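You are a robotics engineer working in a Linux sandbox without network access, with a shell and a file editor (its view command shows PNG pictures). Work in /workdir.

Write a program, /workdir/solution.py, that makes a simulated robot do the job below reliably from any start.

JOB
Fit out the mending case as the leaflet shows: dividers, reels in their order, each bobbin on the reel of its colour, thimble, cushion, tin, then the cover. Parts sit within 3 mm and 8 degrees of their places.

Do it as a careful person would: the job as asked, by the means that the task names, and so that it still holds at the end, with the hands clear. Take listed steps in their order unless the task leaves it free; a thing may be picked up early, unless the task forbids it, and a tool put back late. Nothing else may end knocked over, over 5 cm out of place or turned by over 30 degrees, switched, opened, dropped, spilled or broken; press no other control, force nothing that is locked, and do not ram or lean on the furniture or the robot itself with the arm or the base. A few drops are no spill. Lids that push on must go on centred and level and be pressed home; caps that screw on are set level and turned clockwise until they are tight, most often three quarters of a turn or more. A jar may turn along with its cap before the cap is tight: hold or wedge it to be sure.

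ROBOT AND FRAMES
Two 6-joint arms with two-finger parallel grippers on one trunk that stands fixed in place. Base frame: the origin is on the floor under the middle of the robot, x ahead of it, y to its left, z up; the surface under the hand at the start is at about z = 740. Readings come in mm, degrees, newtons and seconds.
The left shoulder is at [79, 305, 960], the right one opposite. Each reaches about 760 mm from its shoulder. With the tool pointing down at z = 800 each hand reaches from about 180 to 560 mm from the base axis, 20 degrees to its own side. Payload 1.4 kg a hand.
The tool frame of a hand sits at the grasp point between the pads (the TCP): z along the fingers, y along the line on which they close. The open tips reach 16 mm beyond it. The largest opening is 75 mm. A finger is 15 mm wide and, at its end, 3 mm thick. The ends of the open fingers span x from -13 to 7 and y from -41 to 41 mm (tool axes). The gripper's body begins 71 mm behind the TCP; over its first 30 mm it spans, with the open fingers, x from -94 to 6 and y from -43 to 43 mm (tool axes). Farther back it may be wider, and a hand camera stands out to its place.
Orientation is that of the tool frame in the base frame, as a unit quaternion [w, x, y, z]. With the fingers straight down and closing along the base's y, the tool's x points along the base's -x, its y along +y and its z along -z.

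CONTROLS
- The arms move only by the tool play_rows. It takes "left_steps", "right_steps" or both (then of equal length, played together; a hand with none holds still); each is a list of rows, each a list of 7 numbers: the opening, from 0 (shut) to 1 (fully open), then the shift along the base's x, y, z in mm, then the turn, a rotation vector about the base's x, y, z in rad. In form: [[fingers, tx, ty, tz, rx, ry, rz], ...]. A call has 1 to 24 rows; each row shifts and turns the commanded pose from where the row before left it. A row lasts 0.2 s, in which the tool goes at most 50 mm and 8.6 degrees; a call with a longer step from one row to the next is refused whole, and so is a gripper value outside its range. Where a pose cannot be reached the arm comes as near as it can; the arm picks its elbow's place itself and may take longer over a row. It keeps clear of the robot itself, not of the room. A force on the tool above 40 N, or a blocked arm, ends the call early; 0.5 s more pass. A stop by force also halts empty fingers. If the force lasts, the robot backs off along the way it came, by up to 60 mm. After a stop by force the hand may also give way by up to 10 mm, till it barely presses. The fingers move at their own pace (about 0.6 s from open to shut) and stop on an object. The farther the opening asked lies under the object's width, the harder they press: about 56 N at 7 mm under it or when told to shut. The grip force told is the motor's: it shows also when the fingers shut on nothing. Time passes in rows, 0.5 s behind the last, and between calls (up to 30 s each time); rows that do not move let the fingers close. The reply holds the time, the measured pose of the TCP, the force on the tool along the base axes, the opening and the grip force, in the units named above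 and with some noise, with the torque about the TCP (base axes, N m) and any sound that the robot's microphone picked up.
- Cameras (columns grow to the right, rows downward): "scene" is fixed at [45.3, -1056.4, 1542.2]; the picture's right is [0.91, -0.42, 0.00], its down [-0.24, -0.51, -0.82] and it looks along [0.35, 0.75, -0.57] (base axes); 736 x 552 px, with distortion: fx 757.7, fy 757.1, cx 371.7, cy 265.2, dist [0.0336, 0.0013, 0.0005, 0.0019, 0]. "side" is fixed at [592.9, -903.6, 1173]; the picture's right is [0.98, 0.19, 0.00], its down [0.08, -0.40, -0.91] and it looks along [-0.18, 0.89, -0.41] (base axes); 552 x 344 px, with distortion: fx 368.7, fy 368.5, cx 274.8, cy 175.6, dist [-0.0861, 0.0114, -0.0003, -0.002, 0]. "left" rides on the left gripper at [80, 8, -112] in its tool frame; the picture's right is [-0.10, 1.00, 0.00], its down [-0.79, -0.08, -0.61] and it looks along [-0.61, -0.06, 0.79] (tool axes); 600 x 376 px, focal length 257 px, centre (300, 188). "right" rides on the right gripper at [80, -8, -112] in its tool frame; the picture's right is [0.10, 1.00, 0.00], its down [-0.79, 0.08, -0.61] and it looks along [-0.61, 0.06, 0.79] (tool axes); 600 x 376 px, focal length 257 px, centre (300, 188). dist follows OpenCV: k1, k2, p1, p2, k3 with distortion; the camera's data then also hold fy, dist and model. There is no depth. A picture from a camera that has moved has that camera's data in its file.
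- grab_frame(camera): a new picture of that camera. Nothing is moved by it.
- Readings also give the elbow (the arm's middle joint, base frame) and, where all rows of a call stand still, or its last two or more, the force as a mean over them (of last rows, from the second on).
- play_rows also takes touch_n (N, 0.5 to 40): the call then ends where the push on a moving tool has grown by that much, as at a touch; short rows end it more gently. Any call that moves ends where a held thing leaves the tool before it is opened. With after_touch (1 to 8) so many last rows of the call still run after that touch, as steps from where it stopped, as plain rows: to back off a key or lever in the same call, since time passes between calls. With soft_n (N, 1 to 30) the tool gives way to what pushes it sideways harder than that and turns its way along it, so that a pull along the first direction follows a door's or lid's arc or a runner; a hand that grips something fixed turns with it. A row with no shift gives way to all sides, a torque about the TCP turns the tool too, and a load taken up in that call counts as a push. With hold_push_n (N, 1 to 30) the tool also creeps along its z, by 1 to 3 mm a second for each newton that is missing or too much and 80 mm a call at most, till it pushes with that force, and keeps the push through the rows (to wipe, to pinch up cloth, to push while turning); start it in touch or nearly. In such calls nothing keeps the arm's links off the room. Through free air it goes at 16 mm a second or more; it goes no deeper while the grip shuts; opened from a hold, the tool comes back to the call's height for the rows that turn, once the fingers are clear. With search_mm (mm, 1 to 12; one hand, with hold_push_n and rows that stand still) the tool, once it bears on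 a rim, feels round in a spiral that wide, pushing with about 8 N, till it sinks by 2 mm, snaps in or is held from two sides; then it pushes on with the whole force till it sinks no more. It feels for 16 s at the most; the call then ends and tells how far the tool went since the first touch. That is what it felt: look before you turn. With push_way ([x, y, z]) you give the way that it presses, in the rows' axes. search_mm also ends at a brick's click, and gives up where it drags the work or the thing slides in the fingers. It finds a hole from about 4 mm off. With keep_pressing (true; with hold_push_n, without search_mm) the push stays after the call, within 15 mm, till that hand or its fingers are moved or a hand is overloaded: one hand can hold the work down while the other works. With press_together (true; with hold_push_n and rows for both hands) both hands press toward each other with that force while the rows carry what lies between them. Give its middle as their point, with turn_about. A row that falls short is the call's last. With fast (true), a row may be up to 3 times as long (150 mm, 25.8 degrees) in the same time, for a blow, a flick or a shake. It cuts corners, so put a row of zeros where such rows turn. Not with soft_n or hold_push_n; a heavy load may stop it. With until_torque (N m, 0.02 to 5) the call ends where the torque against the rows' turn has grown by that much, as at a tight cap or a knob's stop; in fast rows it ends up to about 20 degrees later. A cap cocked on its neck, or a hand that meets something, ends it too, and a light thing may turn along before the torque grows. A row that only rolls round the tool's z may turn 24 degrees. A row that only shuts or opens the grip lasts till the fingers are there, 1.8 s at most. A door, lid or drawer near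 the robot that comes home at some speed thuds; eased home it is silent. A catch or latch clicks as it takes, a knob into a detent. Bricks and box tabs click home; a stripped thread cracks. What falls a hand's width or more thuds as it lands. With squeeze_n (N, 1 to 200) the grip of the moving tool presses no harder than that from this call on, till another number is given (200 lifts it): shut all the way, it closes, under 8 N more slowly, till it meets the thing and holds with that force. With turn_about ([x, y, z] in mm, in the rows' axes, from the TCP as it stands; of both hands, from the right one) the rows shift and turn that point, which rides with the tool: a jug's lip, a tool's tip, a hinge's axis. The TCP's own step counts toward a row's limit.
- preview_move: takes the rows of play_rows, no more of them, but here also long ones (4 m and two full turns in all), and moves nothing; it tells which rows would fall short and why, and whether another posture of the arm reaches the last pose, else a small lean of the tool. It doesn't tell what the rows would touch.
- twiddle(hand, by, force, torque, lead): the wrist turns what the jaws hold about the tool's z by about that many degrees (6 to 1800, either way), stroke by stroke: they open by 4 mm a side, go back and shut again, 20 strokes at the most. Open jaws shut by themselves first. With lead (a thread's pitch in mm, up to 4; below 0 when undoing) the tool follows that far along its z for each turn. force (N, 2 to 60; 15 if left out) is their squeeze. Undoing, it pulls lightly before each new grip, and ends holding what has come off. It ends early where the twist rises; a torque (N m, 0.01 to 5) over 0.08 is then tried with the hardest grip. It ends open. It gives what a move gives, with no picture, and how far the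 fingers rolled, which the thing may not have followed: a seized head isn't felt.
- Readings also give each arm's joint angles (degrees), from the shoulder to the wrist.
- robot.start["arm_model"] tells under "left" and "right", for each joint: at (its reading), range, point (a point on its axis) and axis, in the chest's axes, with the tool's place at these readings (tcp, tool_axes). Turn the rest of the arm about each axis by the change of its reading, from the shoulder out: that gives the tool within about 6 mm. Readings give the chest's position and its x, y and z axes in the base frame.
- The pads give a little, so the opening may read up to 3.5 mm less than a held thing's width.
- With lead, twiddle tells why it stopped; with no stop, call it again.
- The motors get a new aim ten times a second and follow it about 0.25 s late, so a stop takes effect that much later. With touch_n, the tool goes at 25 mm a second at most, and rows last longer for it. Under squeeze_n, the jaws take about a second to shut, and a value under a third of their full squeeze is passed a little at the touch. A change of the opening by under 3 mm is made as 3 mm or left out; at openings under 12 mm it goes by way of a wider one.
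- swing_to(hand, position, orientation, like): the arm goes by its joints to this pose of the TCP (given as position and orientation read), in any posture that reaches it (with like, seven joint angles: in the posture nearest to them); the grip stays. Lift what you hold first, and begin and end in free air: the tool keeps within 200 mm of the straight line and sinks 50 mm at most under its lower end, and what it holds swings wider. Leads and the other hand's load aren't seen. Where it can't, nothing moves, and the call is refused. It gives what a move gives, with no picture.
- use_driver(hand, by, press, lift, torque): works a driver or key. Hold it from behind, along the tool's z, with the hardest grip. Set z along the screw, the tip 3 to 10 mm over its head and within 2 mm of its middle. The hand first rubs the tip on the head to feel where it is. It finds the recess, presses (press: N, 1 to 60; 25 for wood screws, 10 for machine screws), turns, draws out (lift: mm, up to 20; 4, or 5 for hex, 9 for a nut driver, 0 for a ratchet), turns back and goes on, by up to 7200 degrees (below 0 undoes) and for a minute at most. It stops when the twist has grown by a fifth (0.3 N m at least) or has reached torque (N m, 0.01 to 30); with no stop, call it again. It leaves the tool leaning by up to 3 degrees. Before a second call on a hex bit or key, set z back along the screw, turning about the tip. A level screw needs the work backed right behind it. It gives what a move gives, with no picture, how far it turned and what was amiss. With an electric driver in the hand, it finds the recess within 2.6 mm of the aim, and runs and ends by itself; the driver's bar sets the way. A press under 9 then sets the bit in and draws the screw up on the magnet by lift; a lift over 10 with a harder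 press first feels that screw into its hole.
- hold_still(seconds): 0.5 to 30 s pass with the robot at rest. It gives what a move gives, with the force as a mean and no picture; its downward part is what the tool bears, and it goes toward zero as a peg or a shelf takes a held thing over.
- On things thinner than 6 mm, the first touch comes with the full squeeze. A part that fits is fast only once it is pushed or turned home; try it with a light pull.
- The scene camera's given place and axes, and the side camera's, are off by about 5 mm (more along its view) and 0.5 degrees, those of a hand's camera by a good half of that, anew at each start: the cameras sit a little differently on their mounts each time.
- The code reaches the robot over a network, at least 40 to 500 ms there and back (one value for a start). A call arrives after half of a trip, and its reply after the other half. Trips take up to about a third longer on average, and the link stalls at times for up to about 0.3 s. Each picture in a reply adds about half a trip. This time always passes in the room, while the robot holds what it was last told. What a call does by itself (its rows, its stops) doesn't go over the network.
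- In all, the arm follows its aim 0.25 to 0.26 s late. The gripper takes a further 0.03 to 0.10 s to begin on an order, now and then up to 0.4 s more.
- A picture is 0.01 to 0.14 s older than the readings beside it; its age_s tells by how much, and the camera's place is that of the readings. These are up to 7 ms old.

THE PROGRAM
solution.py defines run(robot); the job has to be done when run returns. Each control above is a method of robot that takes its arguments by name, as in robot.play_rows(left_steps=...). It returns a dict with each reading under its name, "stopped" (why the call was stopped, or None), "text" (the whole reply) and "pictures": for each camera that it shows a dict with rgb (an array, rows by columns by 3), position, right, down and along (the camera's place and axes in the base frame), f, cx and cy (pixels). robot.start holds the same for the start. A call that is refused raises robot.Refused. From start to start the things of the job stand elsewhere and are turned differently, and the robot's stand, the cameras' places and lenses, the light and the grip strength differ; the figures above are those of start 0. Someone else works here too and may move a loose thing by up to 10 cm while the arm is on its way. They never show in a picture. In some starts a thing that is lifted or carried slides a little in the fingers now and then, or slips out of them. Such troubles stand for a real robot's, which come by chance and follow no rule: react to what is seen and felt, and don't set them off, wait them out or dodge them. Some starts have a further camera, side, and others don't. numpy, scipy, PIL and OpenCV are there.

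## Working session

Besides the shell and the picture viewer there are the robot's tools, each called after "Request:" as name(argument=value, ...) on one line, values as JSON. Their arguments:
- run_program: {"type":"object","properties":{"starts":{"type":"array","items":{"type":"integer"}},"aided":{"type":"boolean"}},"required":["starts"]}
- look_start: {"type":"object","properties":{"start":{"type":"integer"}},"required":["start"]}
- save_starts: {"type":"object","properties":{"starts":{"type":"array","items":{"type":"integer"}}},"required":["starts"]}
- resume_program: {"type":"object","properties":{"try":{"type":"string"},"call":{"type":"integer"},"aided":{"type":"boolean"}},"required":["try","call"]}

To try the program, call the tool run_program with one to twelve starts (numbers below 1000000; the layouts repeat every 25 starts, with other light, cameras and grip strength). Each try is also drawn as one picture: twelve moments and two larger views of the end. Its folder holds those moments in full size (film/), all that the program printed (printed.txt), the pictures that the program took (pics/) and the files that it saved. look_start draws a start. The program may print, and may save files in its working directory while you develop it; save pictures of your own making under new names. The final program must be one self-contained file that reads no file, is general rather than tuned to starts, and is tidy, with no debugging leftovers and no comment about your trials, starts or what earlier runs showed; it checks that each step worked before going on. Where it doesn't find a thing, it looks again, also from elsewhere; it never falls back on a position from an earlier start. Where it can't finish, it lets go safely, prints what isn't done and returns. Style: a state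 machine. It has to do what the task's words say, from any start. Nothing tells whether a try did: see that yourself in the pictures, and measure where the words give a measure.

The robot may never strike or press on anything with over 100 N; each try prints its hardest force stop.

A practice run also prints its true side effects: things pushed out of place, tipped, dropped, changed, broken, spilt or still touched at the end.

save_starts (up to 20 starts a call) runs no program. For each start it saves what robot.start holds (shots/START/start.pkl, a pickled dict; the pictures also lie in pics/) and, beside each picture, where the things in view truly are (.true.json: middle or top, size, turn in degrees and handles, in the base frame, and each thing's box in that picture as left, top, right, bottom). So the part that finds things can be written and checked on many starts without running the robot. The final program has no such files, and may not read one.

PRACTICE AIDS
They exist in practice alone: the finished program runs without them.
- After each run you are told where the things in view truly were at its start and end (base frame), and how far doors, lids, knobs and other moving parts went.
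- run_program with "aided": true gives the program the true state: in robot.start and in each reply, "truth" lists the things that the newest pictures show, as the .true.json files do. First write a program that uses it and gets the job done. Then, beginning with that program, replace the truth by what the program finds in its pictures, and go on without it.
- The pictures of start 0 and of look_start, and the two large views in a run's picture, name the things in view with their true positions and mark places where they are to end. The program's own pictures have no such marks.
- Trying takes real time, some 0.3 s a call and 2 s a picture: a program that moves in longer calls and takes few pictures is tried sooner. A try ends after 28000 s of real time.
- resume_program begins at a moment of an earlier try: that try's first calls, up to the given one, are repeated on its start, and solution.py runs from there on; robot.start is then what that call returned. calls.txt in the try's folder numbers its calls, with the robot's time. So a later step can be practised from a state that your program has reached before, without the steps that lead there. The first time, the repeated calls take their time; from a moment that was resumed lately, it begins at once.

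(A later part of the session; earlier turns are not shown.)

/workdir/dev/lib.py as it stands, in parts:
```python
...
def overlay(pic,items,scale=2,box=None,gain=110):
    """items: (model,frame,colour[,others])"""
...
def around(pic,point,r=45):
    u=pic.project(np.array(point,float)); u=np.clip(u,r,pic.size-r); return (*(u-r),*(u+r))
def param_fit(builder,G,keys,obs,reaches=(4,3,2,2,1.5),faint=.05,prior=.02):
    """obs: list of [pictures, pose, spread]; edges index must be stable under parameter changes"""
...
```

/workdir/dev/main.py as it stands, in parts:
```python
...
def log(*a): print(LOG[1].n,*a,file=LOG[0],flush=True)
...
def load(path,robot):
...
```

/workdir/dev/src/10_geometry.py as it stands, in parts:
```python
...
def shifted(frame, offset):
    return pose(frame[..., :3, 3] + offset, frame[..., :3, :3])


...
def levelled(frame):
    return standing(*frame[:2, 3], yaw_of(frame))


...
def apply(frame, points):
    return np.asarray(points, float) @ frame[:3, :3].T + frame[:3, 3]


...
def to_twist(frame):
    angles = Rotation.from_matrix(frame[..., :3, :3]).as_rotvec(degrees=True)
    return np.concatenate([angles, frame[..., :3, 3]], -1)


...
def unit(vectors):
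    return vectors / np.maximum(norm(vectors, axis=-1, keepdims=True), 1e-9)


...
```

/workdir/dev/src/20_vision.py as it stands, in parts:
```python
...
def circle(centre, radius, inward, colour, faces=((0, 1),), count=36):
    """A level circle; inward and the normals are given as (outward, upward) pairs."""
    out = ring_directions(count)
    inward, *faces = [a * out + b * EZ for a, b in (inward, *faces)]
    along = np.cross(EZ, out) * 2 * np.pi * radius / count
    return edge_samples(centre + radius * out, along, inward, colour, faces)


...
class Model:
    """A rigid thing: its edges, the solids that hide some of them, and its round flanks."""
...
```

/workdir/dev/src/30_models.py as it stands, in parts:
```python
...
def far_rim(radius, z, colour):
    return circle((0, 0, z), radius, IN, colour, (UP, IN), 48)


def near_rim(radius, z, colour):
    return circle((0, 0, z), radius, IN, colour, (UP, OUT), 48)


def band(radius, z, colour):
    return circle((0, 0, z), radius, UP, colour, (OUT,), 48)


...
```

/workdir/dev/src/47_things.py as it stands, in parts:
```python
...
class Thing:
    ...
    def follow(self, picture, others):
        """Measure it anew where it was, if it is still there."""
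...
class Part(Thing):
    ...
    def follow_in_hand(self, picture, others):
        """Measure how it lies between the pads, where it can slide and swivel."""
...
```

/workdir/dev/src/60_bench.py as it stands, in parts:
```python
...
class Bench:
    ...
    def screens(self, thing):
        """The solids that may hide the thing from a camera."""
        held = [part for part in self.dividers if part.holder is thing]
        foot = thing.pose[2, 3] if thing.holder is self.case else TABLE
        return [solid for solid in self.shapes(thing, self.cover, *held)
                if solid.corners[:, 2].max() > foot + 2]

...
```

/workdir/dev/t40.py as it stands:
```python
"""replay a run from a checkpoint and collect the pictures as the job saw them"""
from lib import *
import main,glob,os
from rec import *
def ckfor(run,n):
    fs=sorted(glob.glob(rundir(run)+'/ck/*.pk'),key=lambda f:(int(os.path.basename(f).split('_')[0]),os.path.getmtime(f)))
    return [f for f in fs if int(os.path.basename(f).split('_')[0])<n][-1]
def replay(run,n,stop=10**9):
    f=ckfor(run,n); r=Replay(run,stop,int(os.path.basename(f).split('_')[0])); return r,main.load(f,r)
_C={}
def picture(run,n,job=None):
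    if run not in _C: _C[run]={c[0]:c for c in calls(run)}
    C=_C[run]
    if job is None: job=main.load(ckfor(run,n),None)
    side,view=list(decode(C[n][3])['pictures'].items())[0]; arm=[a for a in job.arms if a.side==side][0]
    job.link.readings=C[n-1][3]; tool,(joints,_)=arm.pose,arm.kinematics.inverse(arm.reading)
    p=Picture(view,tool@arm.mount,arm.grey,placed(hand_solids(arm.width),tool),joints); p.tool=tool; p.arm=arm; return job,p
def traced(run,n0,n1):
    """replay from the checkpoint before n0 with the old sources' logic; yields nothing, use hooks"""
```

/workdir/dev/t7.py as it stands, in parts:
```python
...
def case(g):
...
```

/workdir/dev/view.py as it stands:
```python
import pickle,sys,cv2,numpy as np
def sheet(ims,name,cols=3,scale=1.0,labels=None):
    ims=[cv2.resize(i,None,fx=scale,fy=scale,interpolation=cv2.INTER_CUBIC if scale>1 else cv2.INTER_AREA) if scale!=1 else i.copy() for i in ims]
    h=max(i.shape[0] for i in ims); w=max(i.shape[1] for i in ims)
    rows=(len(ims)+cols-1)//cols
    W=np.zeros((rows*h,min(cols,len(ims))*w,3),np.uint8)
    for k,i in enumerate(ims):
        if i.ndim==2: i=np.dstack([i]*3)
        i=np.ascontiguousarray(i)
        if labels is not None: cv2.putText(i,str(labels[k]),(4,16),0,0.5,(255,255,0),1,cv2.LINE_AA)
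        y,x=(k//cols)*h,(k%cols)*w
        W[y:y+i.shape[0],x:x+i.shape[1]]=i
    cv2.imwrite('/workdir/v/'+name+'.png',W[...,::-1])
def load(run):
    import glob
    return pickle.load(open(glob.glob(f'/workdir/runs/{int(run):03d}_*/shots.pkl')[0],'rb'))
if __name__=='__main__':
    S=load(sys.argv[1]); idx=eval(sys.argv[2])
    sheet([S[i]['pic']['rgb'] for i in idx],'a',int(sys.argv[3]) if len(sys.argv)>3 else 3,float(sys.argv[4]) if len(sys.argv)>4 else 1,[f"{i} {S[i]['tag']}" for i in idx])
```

```bash
cd /workdir/dev; cat > t68.py <<'E'
from lib import *
import t40,main
job=main.load('/workdir/runs/026_start25/ck/670_SEAT.pk',None); b=job.bench; part=job.move.part
POST=Model([circle((-90,-33,20),11,IN,BRIGHT,count=30),circle((-90,-33,34),4.5,IN,BRIGHT,count=16),circle((-90,-33,8),11,IN,BRIGHT,(OUT,),count=30)])
TH=Model([far_rim(7.7,23,BRIGHT),near_rim(7.7,23,BRIGHT),band(9,0,BRIGHT)])
ims=[]
for n in (673,676,679):
    job,p=t40.picture('027_start25',n,job)
    f=b.case.follow(p,b.screens(b.case)); part.follow_in_hand(p,b.screens(part))
    print(n,f.support,to_twist(levelled(f.pose)@inv(levelled(f.pose)) @ inv(levelled(f.pose))@f.pose),np.sqrt(np.diag(inv(f.information))), apply(inv(p.tool),apply(part.pose,12*EZ)))
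    it=[(b.case.model,f.pose,(255,0,0)),(POST,f.pose,(0,255,0)),(TH,part.pose,(0,255,255))]
    if n==679: ims+=[overlay(p,it,2.5,(0,0,600,230))]
    if n!=676: ims+=[np.hstack([overlay(p,[],6,(240,80,365,210)),overlay(p,it,6,(240,80,365,210))])]
sheet(ims,'a',1)
print(to_twist(job.arms[1].mount), job.arms[1].kinematics.errors)
E
python t68.py
```

```text
673 0.8880361614135025 [-0.18 -0.36 -0.    0.    0.   -0.33] [0.11 0.11 0.09 0.09 0.17 0.18] [ 1.28  0.13 13.36]
676 0.872597952624449 [-0.23 -0.25 -0.    0.    0.   -0.31] [0.1  0.1  0.08 0.09 0.17 0.15] [ 1.25  0.18 13.26]
679 0.872931526944096 [-0.22 -0.23 -0.   -0.   -0.   -0.29] [0.1  0.1  0.08 0.09 0.18 0.15] [ 1.3   0.2  13.18]
[ -28.46  -31.32   91.97   79.89   11.25 -110.21] [ 0.51 -0.24 -0.75 -2.08  1.98  0.44 -0.1  -0.08  0.06 -0.76  0.15 -1.76  0.12 -0.03  0.02  0.06 -0.11  0.31  0.53  0.99  0.82  0.03  0.02]
```

View /workdir/v/a.png

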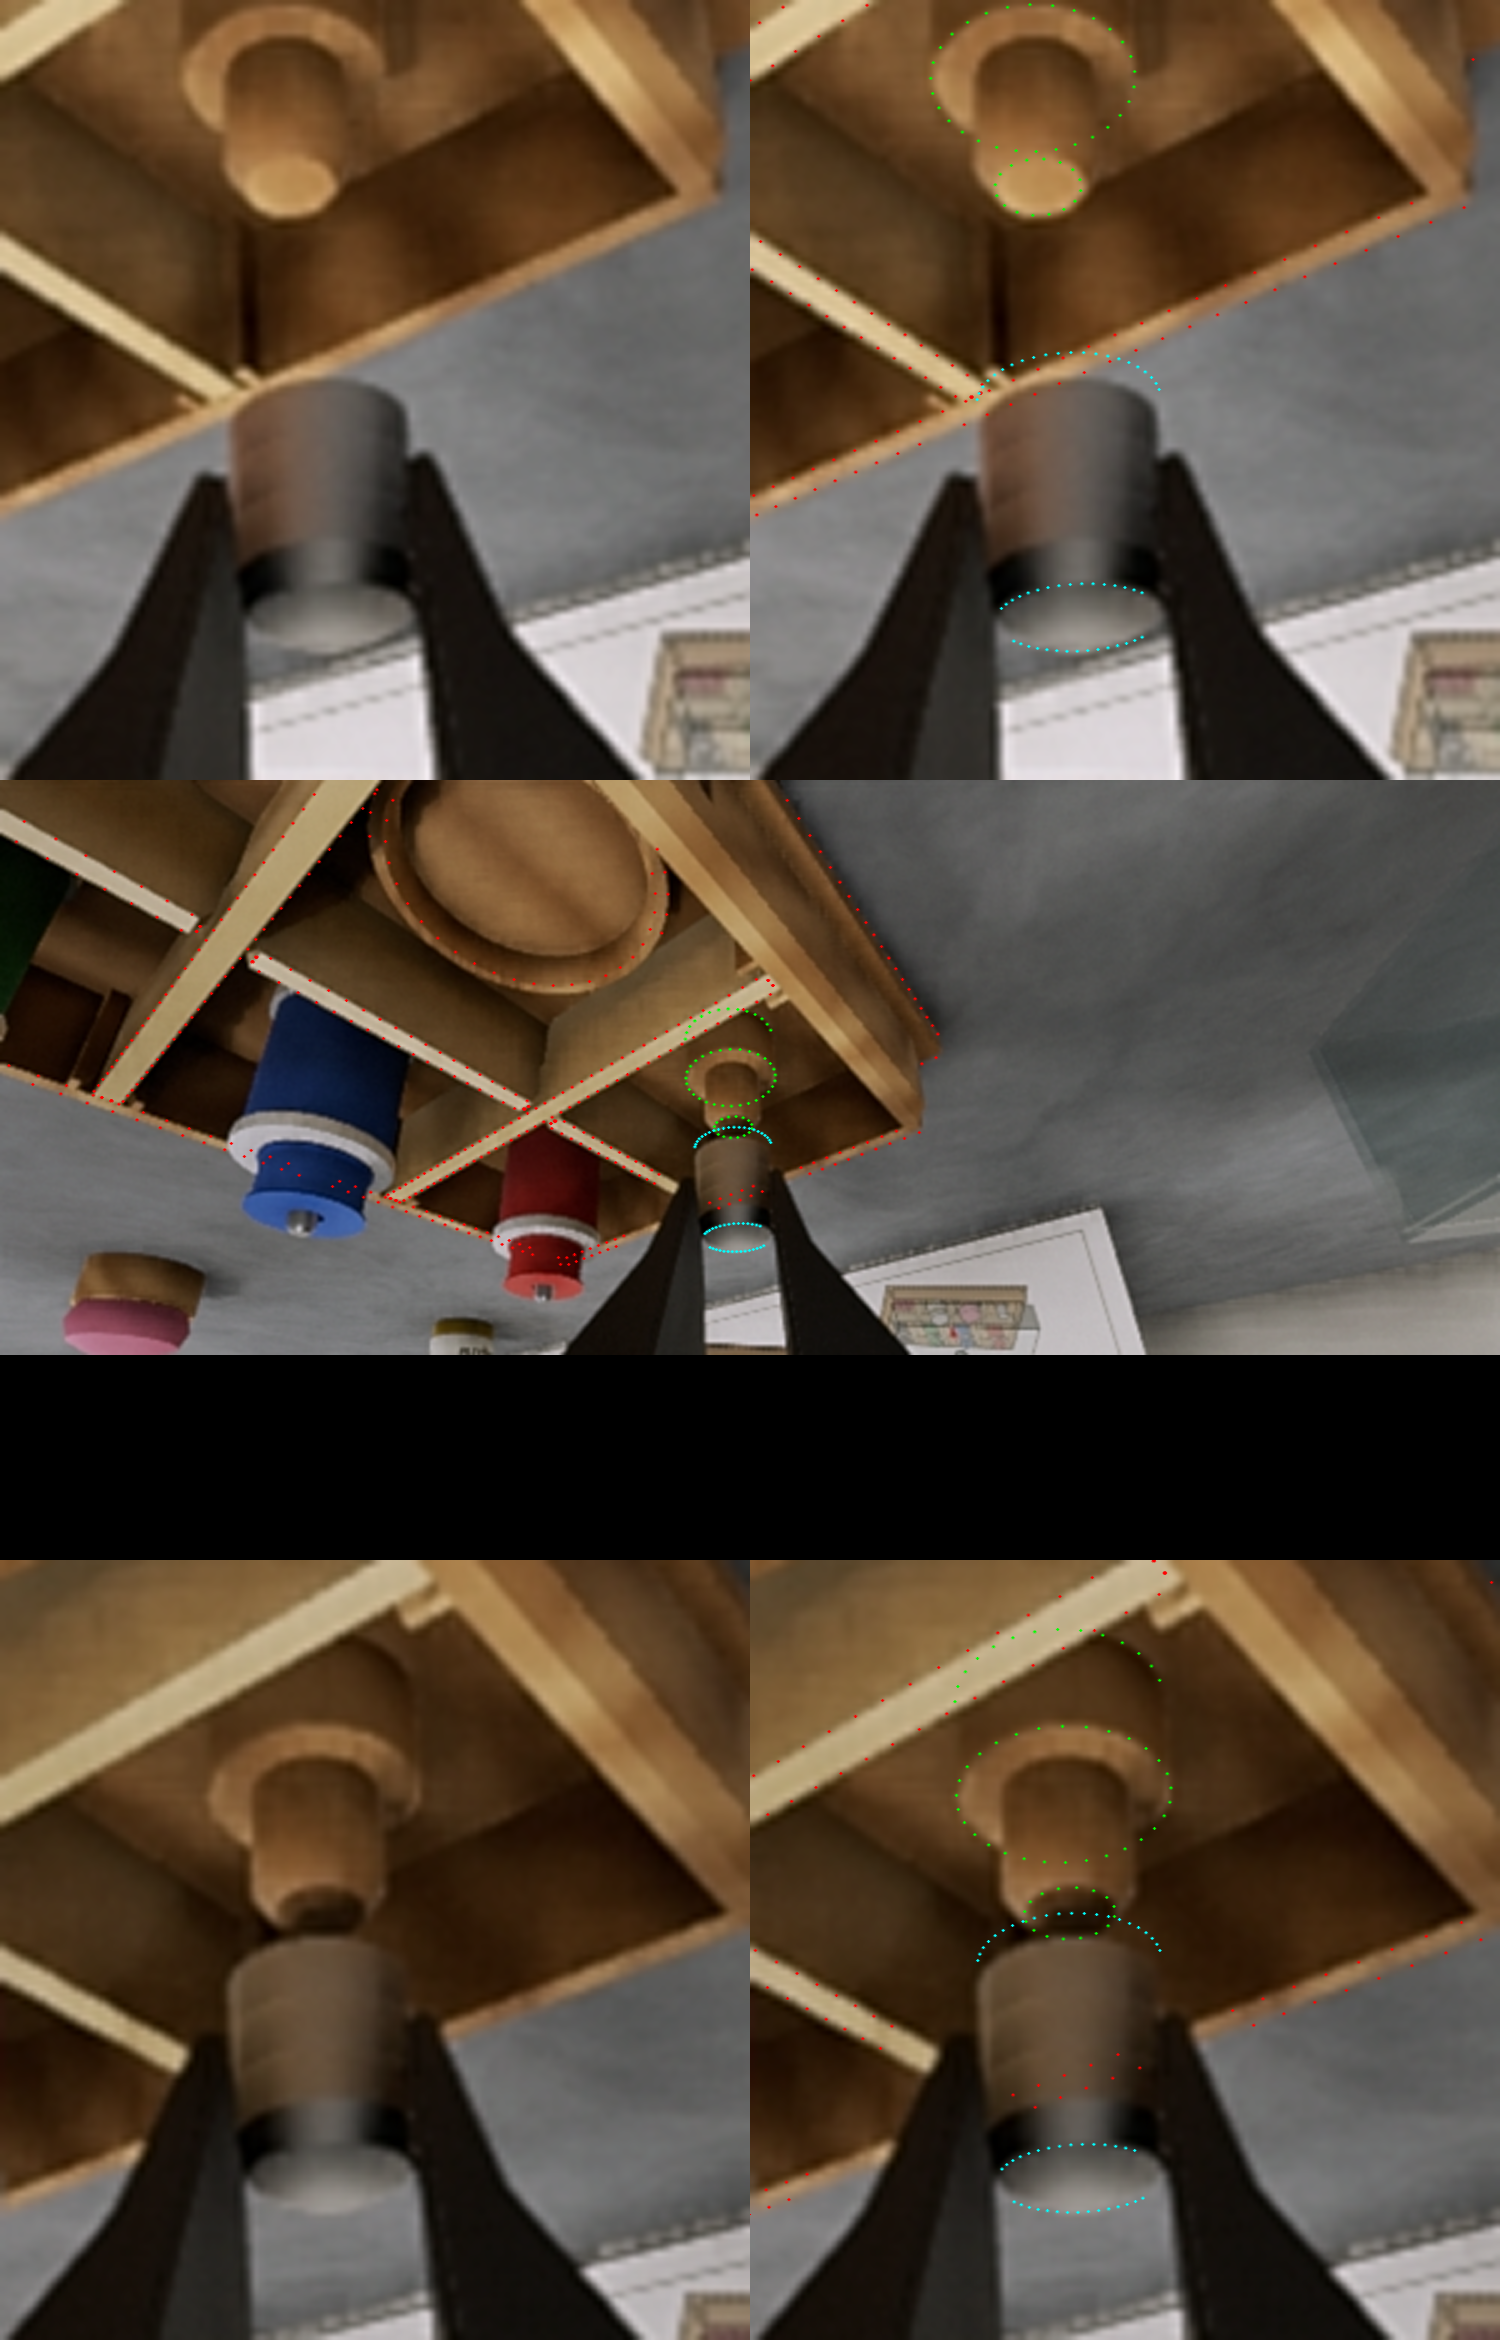

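```bash
cd /workdir/dev; cat > t69.py <<'E'
from lib import *
import t40,glob
obs=[]
for d in sorted(glob.glob('/workdir/runs/026_start*')):
    run=d.split('/')[-1]; st=None; seen=set()
    for l in open(d+'/log.txt'):
        w=l.split()
        if len(w)>2 and w[1]=='STATE': st=w[2]; continue
        if len(w)>2 and w[1]=='fit' and w[2]=='thimble' and st in('PICK','SEAT') and int(w[0]) not in seen and len(seen)<4:
            n=int(w[0]); seen.add(n); job,p=t40.picture(run,n); part=job.move.part
            held=part.holder in job.arms
            if st=='PICK' and len(seen)%4==3: continue
            g=part.pose if held else levelled(part.pose)
            f=part.fit(p,g,(),NEAR) if not held else None
            p.arm=None; obs.append((run,n,held,p,f.pose if f else g))
    t40._C.clear()
pickle.dump(obs,open('th69.pk','wb'))
def builder(G): return Model([far_rim(G['r'],G['zf'],BRIGHT),near_rim(G['r'],G['zn'],BRIGHT),band(9,0,ANY_CHANGE)])
O=[[[p],shifted(g,(23-21)*unit(p.eye-g[:3,3])*(1,1,0)*-1/np.tan(np.arcsin(unit(p.eye-g[:3,3])[2]))) if not held else shifted(g,2*EZ),(.2,.2,.01,4,4,2)] for run,n,held,p,g in obs]
G=param_fit(builder,dict(r=7.7,zf=21,zn=21),['r','zf','zn'],O,reaches=(5,4,3,2,2,1.5))
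ims=[overlay(o[0][0],[(builder(G),o[1],(255,0,0))],3.2,around(o[0][0],apply(o[1],11*EZ),29),130) for o in O]
sheet(ims[:24],'a',8,1,[f'{o[0][-2:]} {o[1]}' for o in obs])
E
python t69.py
```

```text
Traceback (most recent call last):
  File "/workdir/dev/t69.py", line 20, in <module>
    G=param_fit(builder,dict(r=7.7,zf=21,zn=21),['r','zf','zn'],O,reaches=(5,4,3,2,2,1.5))
  File "/workdir/dev/lib.py", line 30, in param_fit
    o[1]=Fit(o[0],m,o[1],o[2],(reach,),faint=faint).pose
         ~~~^^^^^^^^^^^^^^^^^^^^^^^^^^^^^^^^^^^^^^^
TypeError: Fit.__init__() got an unexpected keyword argument 'faint'
```

View /workdir/v/a.png

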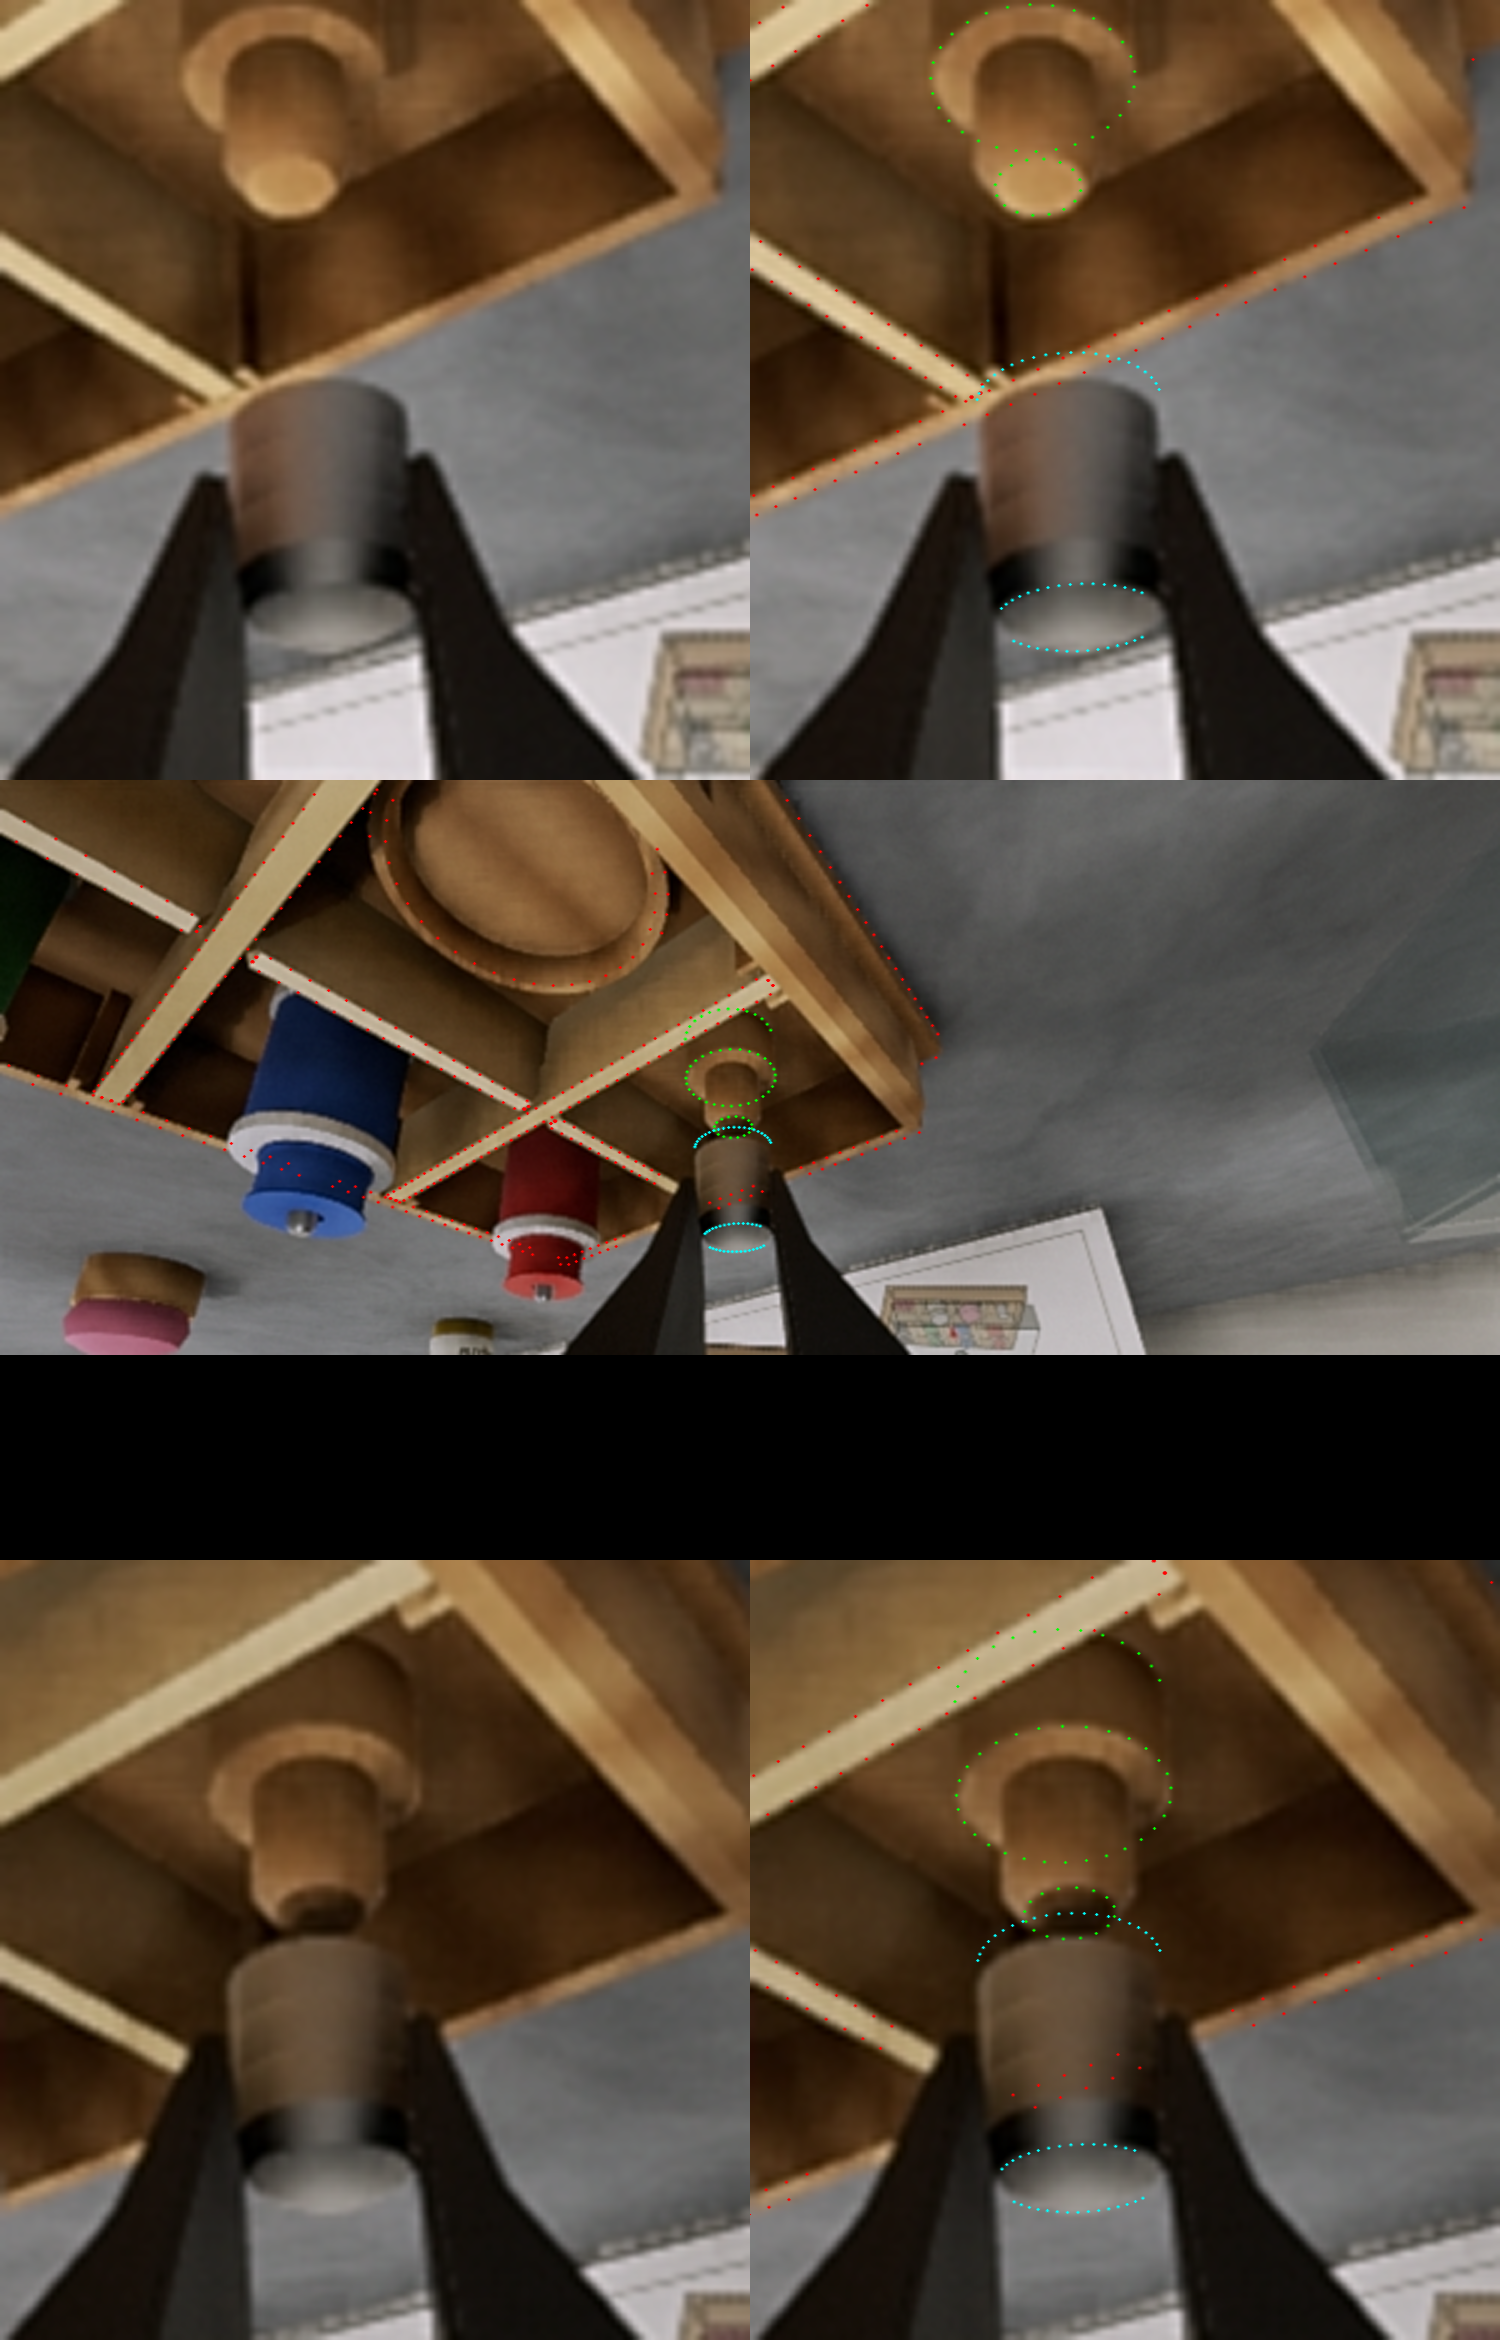

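```bash
cd /workdir; ls dev dev/src; cat dev/cfg.json
```

```text
dev:
Ms4.pkl
Ms4b.pkl
__pycache__
build.py
cal.py
cfg.json
chk.py
cov61.pk
ds.py
ed.py
exp1.py
exp2.py
exp3.py
exp4.py
exp5.py
exp6.py
exp7.py
exp8.py
exp9.py
exps.py
fake.py
fing.py
fit2.py
fitcase.py
harness.py
inhand65.pk
jf.py
jf2.py
kfit.py
kfit2.py
kin.py
kin6.pkl
lay.py
lay2.py
lg.sh
lib.py
main.py
mv.pkl
old
pics.py
pp.py
pq.py
rec.py
rect.py
s2.pkl
s2.py
src
t1.py
t10.py
t11.py
t12.py
t13.py
t2.py
t20.py
t21.py
t22.py
t23.py
t24.py
t25.py
t26.py
t27.py
t28.py
t3.py
t30.out
t30.py
t31.py
t32.py
t4.py
t40.py
t41.py
t42.py
t43.py
t5.py
t50.py
t51.py
t52.py
t53.py
t54.py
t55.py
t56.py
t57.py
t6.py
t60.py
t61.py
t62.py
t63.py
t64.py
t65.py
t66.py
t67.py
t68.py
t69.py
t7.py
t8.py
t9.py
th69.pk
track0.py
view.py

dev/src:
00_head.py
10_geometry.py
20_vision.py
30_models.py
35_hand.py
40_kinematics.py
45_search.py
47_things.py
50_arm.py
60_bench.py
70_job.py
{"ck":"/workdir/runs/026_start25/ck/670_SEAT.pk","exp":"thimble"}
```

```bash
cd /workdir/dev; cat src/30_models.py; cat t69.py; sed -n '/def param_fit/,/^def /p' lib.py
```

```text
# ---------------------------------------------------------------- the things, in mm

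UP, OUT, IN, DOWN = (0, 1), (1, 0), (-1, 0), (0, -1)


def around_middle(half_x, half_y):
    return (-half_x, half_x), (-half_y, half_y)


# The case: x along its length, y toward the spindles, z up from the table.
FLOOR, RIM, SPINDLE_TOP, SPINDLES = 8.0, 32.0, 62.0, (-90, -30, 30, 90)
CASE = Model(
    [rectangle(*around_middle(120, 64), RIM, OUT, BRIGHT, (UP, IN)),
     rectangle(*around_middle(124.5, 68.3), RIM, IN, LIT_WOOD, (UP, (-1, 0.3))),
     rectangle(*around_middle(130.6, 74.6), 7.7, IN, WOODY, (UP, IN)),
     rectangle(*around_middle(130.8, 74.7), 2.0, UP, WOODY, (OUT,)),
     rectangle((70.2, 109.9), (-55.1, -11.2), 10.4, IN, CRIMSON, (UP, IN), 3),
     *(circle((x, -33.1, 14.7), radius, inward, BRIGHT, (UP, (-inward[0], 0.3)))
       for x, radius, inward in ((-30, 24.65, IN), (-30, 22.4, OUT),
                                 (30, 21.15, IN), (30, 18.9, OUT)))],
    [*(Solid.box(x, y, (0, RIM - 1)) for x, y in (
        ((-125, 125), (-69, -64.5)), ((-125, 125), (64.5, 69)),
        ((-125, -120.5), (-69, 69)), ((120.5, 125), (-69, 69)))),
     Solid.box(*around_middle(129.5, 73.5), (0, FLOOR - 1)),
     *(Solid.round(2.5, (FLOOR, SPINDLE_TOP), (x, 33)) for x in SPINDLES)])

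# A divider: x along its length, z up from its lower edge. The rack's origin is under the long one.
DIVIDER_HEIGHT, RACK_PLATE, RACK_PITCH = 24.0, 6.0, 40.0


def divider(half_length, notches):
    """Its short edges count several times, as they alone tell where it lies lengthwise."""
    ends = np.sort([-half_length, half_length, *np.add.outer(notches, (-3.7, 3.7)).ravel()])
    edges = []
    for first, last in ends.reshape(-1, 2):
        for side, end in ((-1, first), (1, last)):
            y, z = 2.25 * side, DIVIDER_HEIGHT
            edges.append(line((first, y, z), (last, y, z), -side * EY, BRIGHT, step=3))
            edges += 4 * [line((end, -1.5, z), (end, 1.5, z), -side * EX, BRIGHT, step=1.5)]
    for side in (-1, 1):
        x = side * half_length
        edges += 4 * [line((x, -1.5, 2), (x, 1.5, 2), EZ, PALE, (side * EX,), 1.5)]
    return Model(edges, [Solid.box(*around_middle(half_length - 0.5, 1.5), (0, 23))])


LONG_DIVIDER, SHORT_DIVIDER = divider(119.7, (-60, 0, 60)), divider(63.7, ())
RACK = Model([rectangle((-100.3, 100.3), (-140.2, 20.2), 5.0, IN, ANY_CHANGE, (UP, IN))])


def far_rim(radius, z, colour):
    return circle((0, 0, z), radius, IN, colour, (UP, IN), 48)


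def near_rim(radius, z, colour):
    return circle((0, 0, z), radius, IN, colour, (UP, OUT), 48)


def band(radius, z, colour):
    return circle((0, 0, z), radius, UP, colour, (OUT,), 48)


def bore(z):
    return circle((0, 0, z), 3.0, OUT, BRIGHT, (UP,), 16)


REEL = Model([far_rim(14.45, 38, BRIGHT), bore(38), band(14.3, 35, BRIGHT),
              band(13.4, 3.3, -BRIGHT)], flanks=[((13.4, 4), (13.4, 26), ANY_CHANGE)])
BLACK_BOBBIN = Model([far_rim(10.0, 12, -BRIGHT), band(10.1, 0.2, -BRIGHT)])
BOBBIN = Model([far_rim(10.4, 12, ANY_CHANGE), near_rim(10.4, 12, BRIGHT), bore(12),
                band(10.4, 0.2, ANY_CHANGE)])
THIMBLE = Model([far_rim(7.7, 23, BRIGHT), near_rim(7.7, 23, BRIGHT)])
CUSHION = Model([far_rim(18.1, 34.2, PINK), near_rim(18.1, 34.2, BRIGHT), band(20.5, 22.3, PINK),
                 band(20.4, -0.3, WOODY)], flanks=[((20.5, 5), (20.5, 16), WOODY)])
TIN = Model([far_rim(16.2, 46, ANY_CHANGE), near_rim(16.2, 46, ANY_CHANGE), band(17, 35.5, -YELLOW),
             band(17, 30.2, YELLOW), band(17, 10.2, -YELLOW), band(17, 1.0, YELLOW)])

COVER_HEIGHT, KNOB_TOP = 62.0, 84.0


def cover(emphasis):
    """The knob's edges count so many times; from low down they alone tell how far off it is."""
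    return Model([rectangle(*around_middle(130, 74.3), COVER_HEIGHT, IN, BRIGHT, (UP, IN), 6),
                  rectangle(*around_middle(130, 74), 0, UP, BRIGHT, (OUT,), 6),
                  rectangle(*around_middle(128, 72.3), 0, UP, BRIGHT, (IN,), 6),
                  *emphasis * [circle((0, 0, 82.8), 11.9, IN, BRIGHT, (UP, IN), 24),
                               circle((0, 0, 83.2), 11.5, DOWN, BRIGHT, (DOWN, OUT), 24)]],
                 [Solid.round(11.6, (72.5, 82))],
                 emphasis * [((12.4, 72.5), (12.4, 82), BRIGHT), ((7.6, 63), (7.6, 67.5), BRIGHT)])


COVER, COVER_BY_ITS_KNOB = cover(1), cover(6)
from lib import *
import t40,glob
obs=[]
for d in sorted(glob.glob('/workdir/runs/026_start*')):
    run=d.split('/')[-1]; st=None; seen=set()
    for l in open(d+'/log.txt'):
        w=l.split()
        if len(w)>2 and w[1]=='STATE': st=w[2]; continue
        if len(w)>2 and w[1]=='fit' and w[2]=='thimble' and st in('PICK','SEAT') and int(w[0]) not in seen and len(seen)<4:
            n=int(w[0]); seen.add(n); job,p=t40.picture(run,n); part=job.move.part
            held=part.holder in job.arms
            if st=='PICK' and len(seen)%4==3: continue
            g=part.pose if held else levelled(part.pose)
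            f=part.fit(p,g,(),NEAR) if not held else None
            p.arm=None; obs.append((run,n,held,p,f.pose if f else g))
    t40._C.clear()
pickle.dump(obs,open('th69.pk','wb'))
def builder(G): return Model([far_rim(G['r'],G['zf'],BRIGHT),near_rim(G['r'],G['zn'],BRIGHT),band(9,0,ANY_CHANGE)])
O=[[[p],shifted(g,(23-21)*unit(p.eye-g[:3,3])*(1,1,0)*-1/np.tan(np.arcsin(unit(p.eye-g[:3,3])[2]))) if not held else shifted(g,2*EZ),(.2,.2,.01,4,4,2)] for run,n,held,p,g in obs]
G=param_fit(builder,dict(r=7.7,zf=21,zn=21),['r','zf','zn'],O,reaches=(5,4,3,2,2,1.5))
ims=[overlay(o[0][0],[(builder(G),o[1],(255,0,0))],3.2,around(o[0][0],apply(o[1],11*EZ),29),130) for o in O]
sheet(ims[:24],'a',8,1,[f'{o[0][-2:]} {o[1]}' for o in obs])
def param_fit(builder,G,keys,obs,reaches=(4,3,2,2,1.5),faint=.05,prior=.02):
    """obs: list of [pictures, pose, spread]; edges index must be stable under parameter changes"""
    G=dict(G); G0=dict(G)
    for reach in reaches:
        m=builder(G); data=[]
        for o in obs:
            o.append(o[1]) if len(o)==3 else None
            o[1]=Fit(o[0],m,o[1],o[2],(reach,),faint=faint).pose
            d=[]
            for p in o[0]:
                eye=apply(inv(o[1]),p.eye); e=m.edges_seen_from(eye); e=e[p.shows(apply(o[1],e[:,0]))]
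                if not len(e): continue
                u,n,s,_=find_edges(p,e,o[1],reach); k=s>faint/2
                dP=[]
                for key in keys:
                    g=dict(G); g[key]+=.01; m2=builder(g); m2.solids=[]; e2=m2.edges_seen_from(eye)
                    j=np.argmin(norm(e[:,None,0]-e2[None,:,0],axis=2)+norm(e[:,None,2]-e2[None,:,2],axis=2),1); x=(e2[j,0]-e[:,0])/.01; x[norm(x,axis=1)>5]=0; dP.append(x[k])
                d.append((p,e[k,0],u[k],n[k],np.minimum(1,s[k]/3/faint),np.array(dP)))
            data.append(d)
        def f(v):
            r=[(np.array([G[k]-G0[k] for k in keys])+v[:len(keys)])*prior]
            for i,(o,d) in enumerate(zip(obs,data)):
                T=o[1]@from_twist(v[len(keys)+6*i:][:6]); r.append(.3*to_twist(inv(o[3])@T)/o[2])
                for p,P,u,n,w,dP in d: r.append(((p.project(apply(T,P+np.tensordot(v[:len(keys)],dP,1)))-u)*n).sum(1)*w)
            return np.concatenate(r)
        s=least_squares(f,np.zeros(len(keys)+6*len(obs)),loss='cauchy',f_scale=max(.4,reach/5),x_scale='jac',max_nfev=12)
        for k,x in zip(keys,s.x): G[k]+=x
        for i,o in enumerate(obs): o[1]=o[1]@from_twist(s.x[len(keys)+6*i:][:6])
    print('median',np.median(np.abs(s.fun)).round(3),{k:round(float(G[k]),2) for k in keys})
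    return G
```

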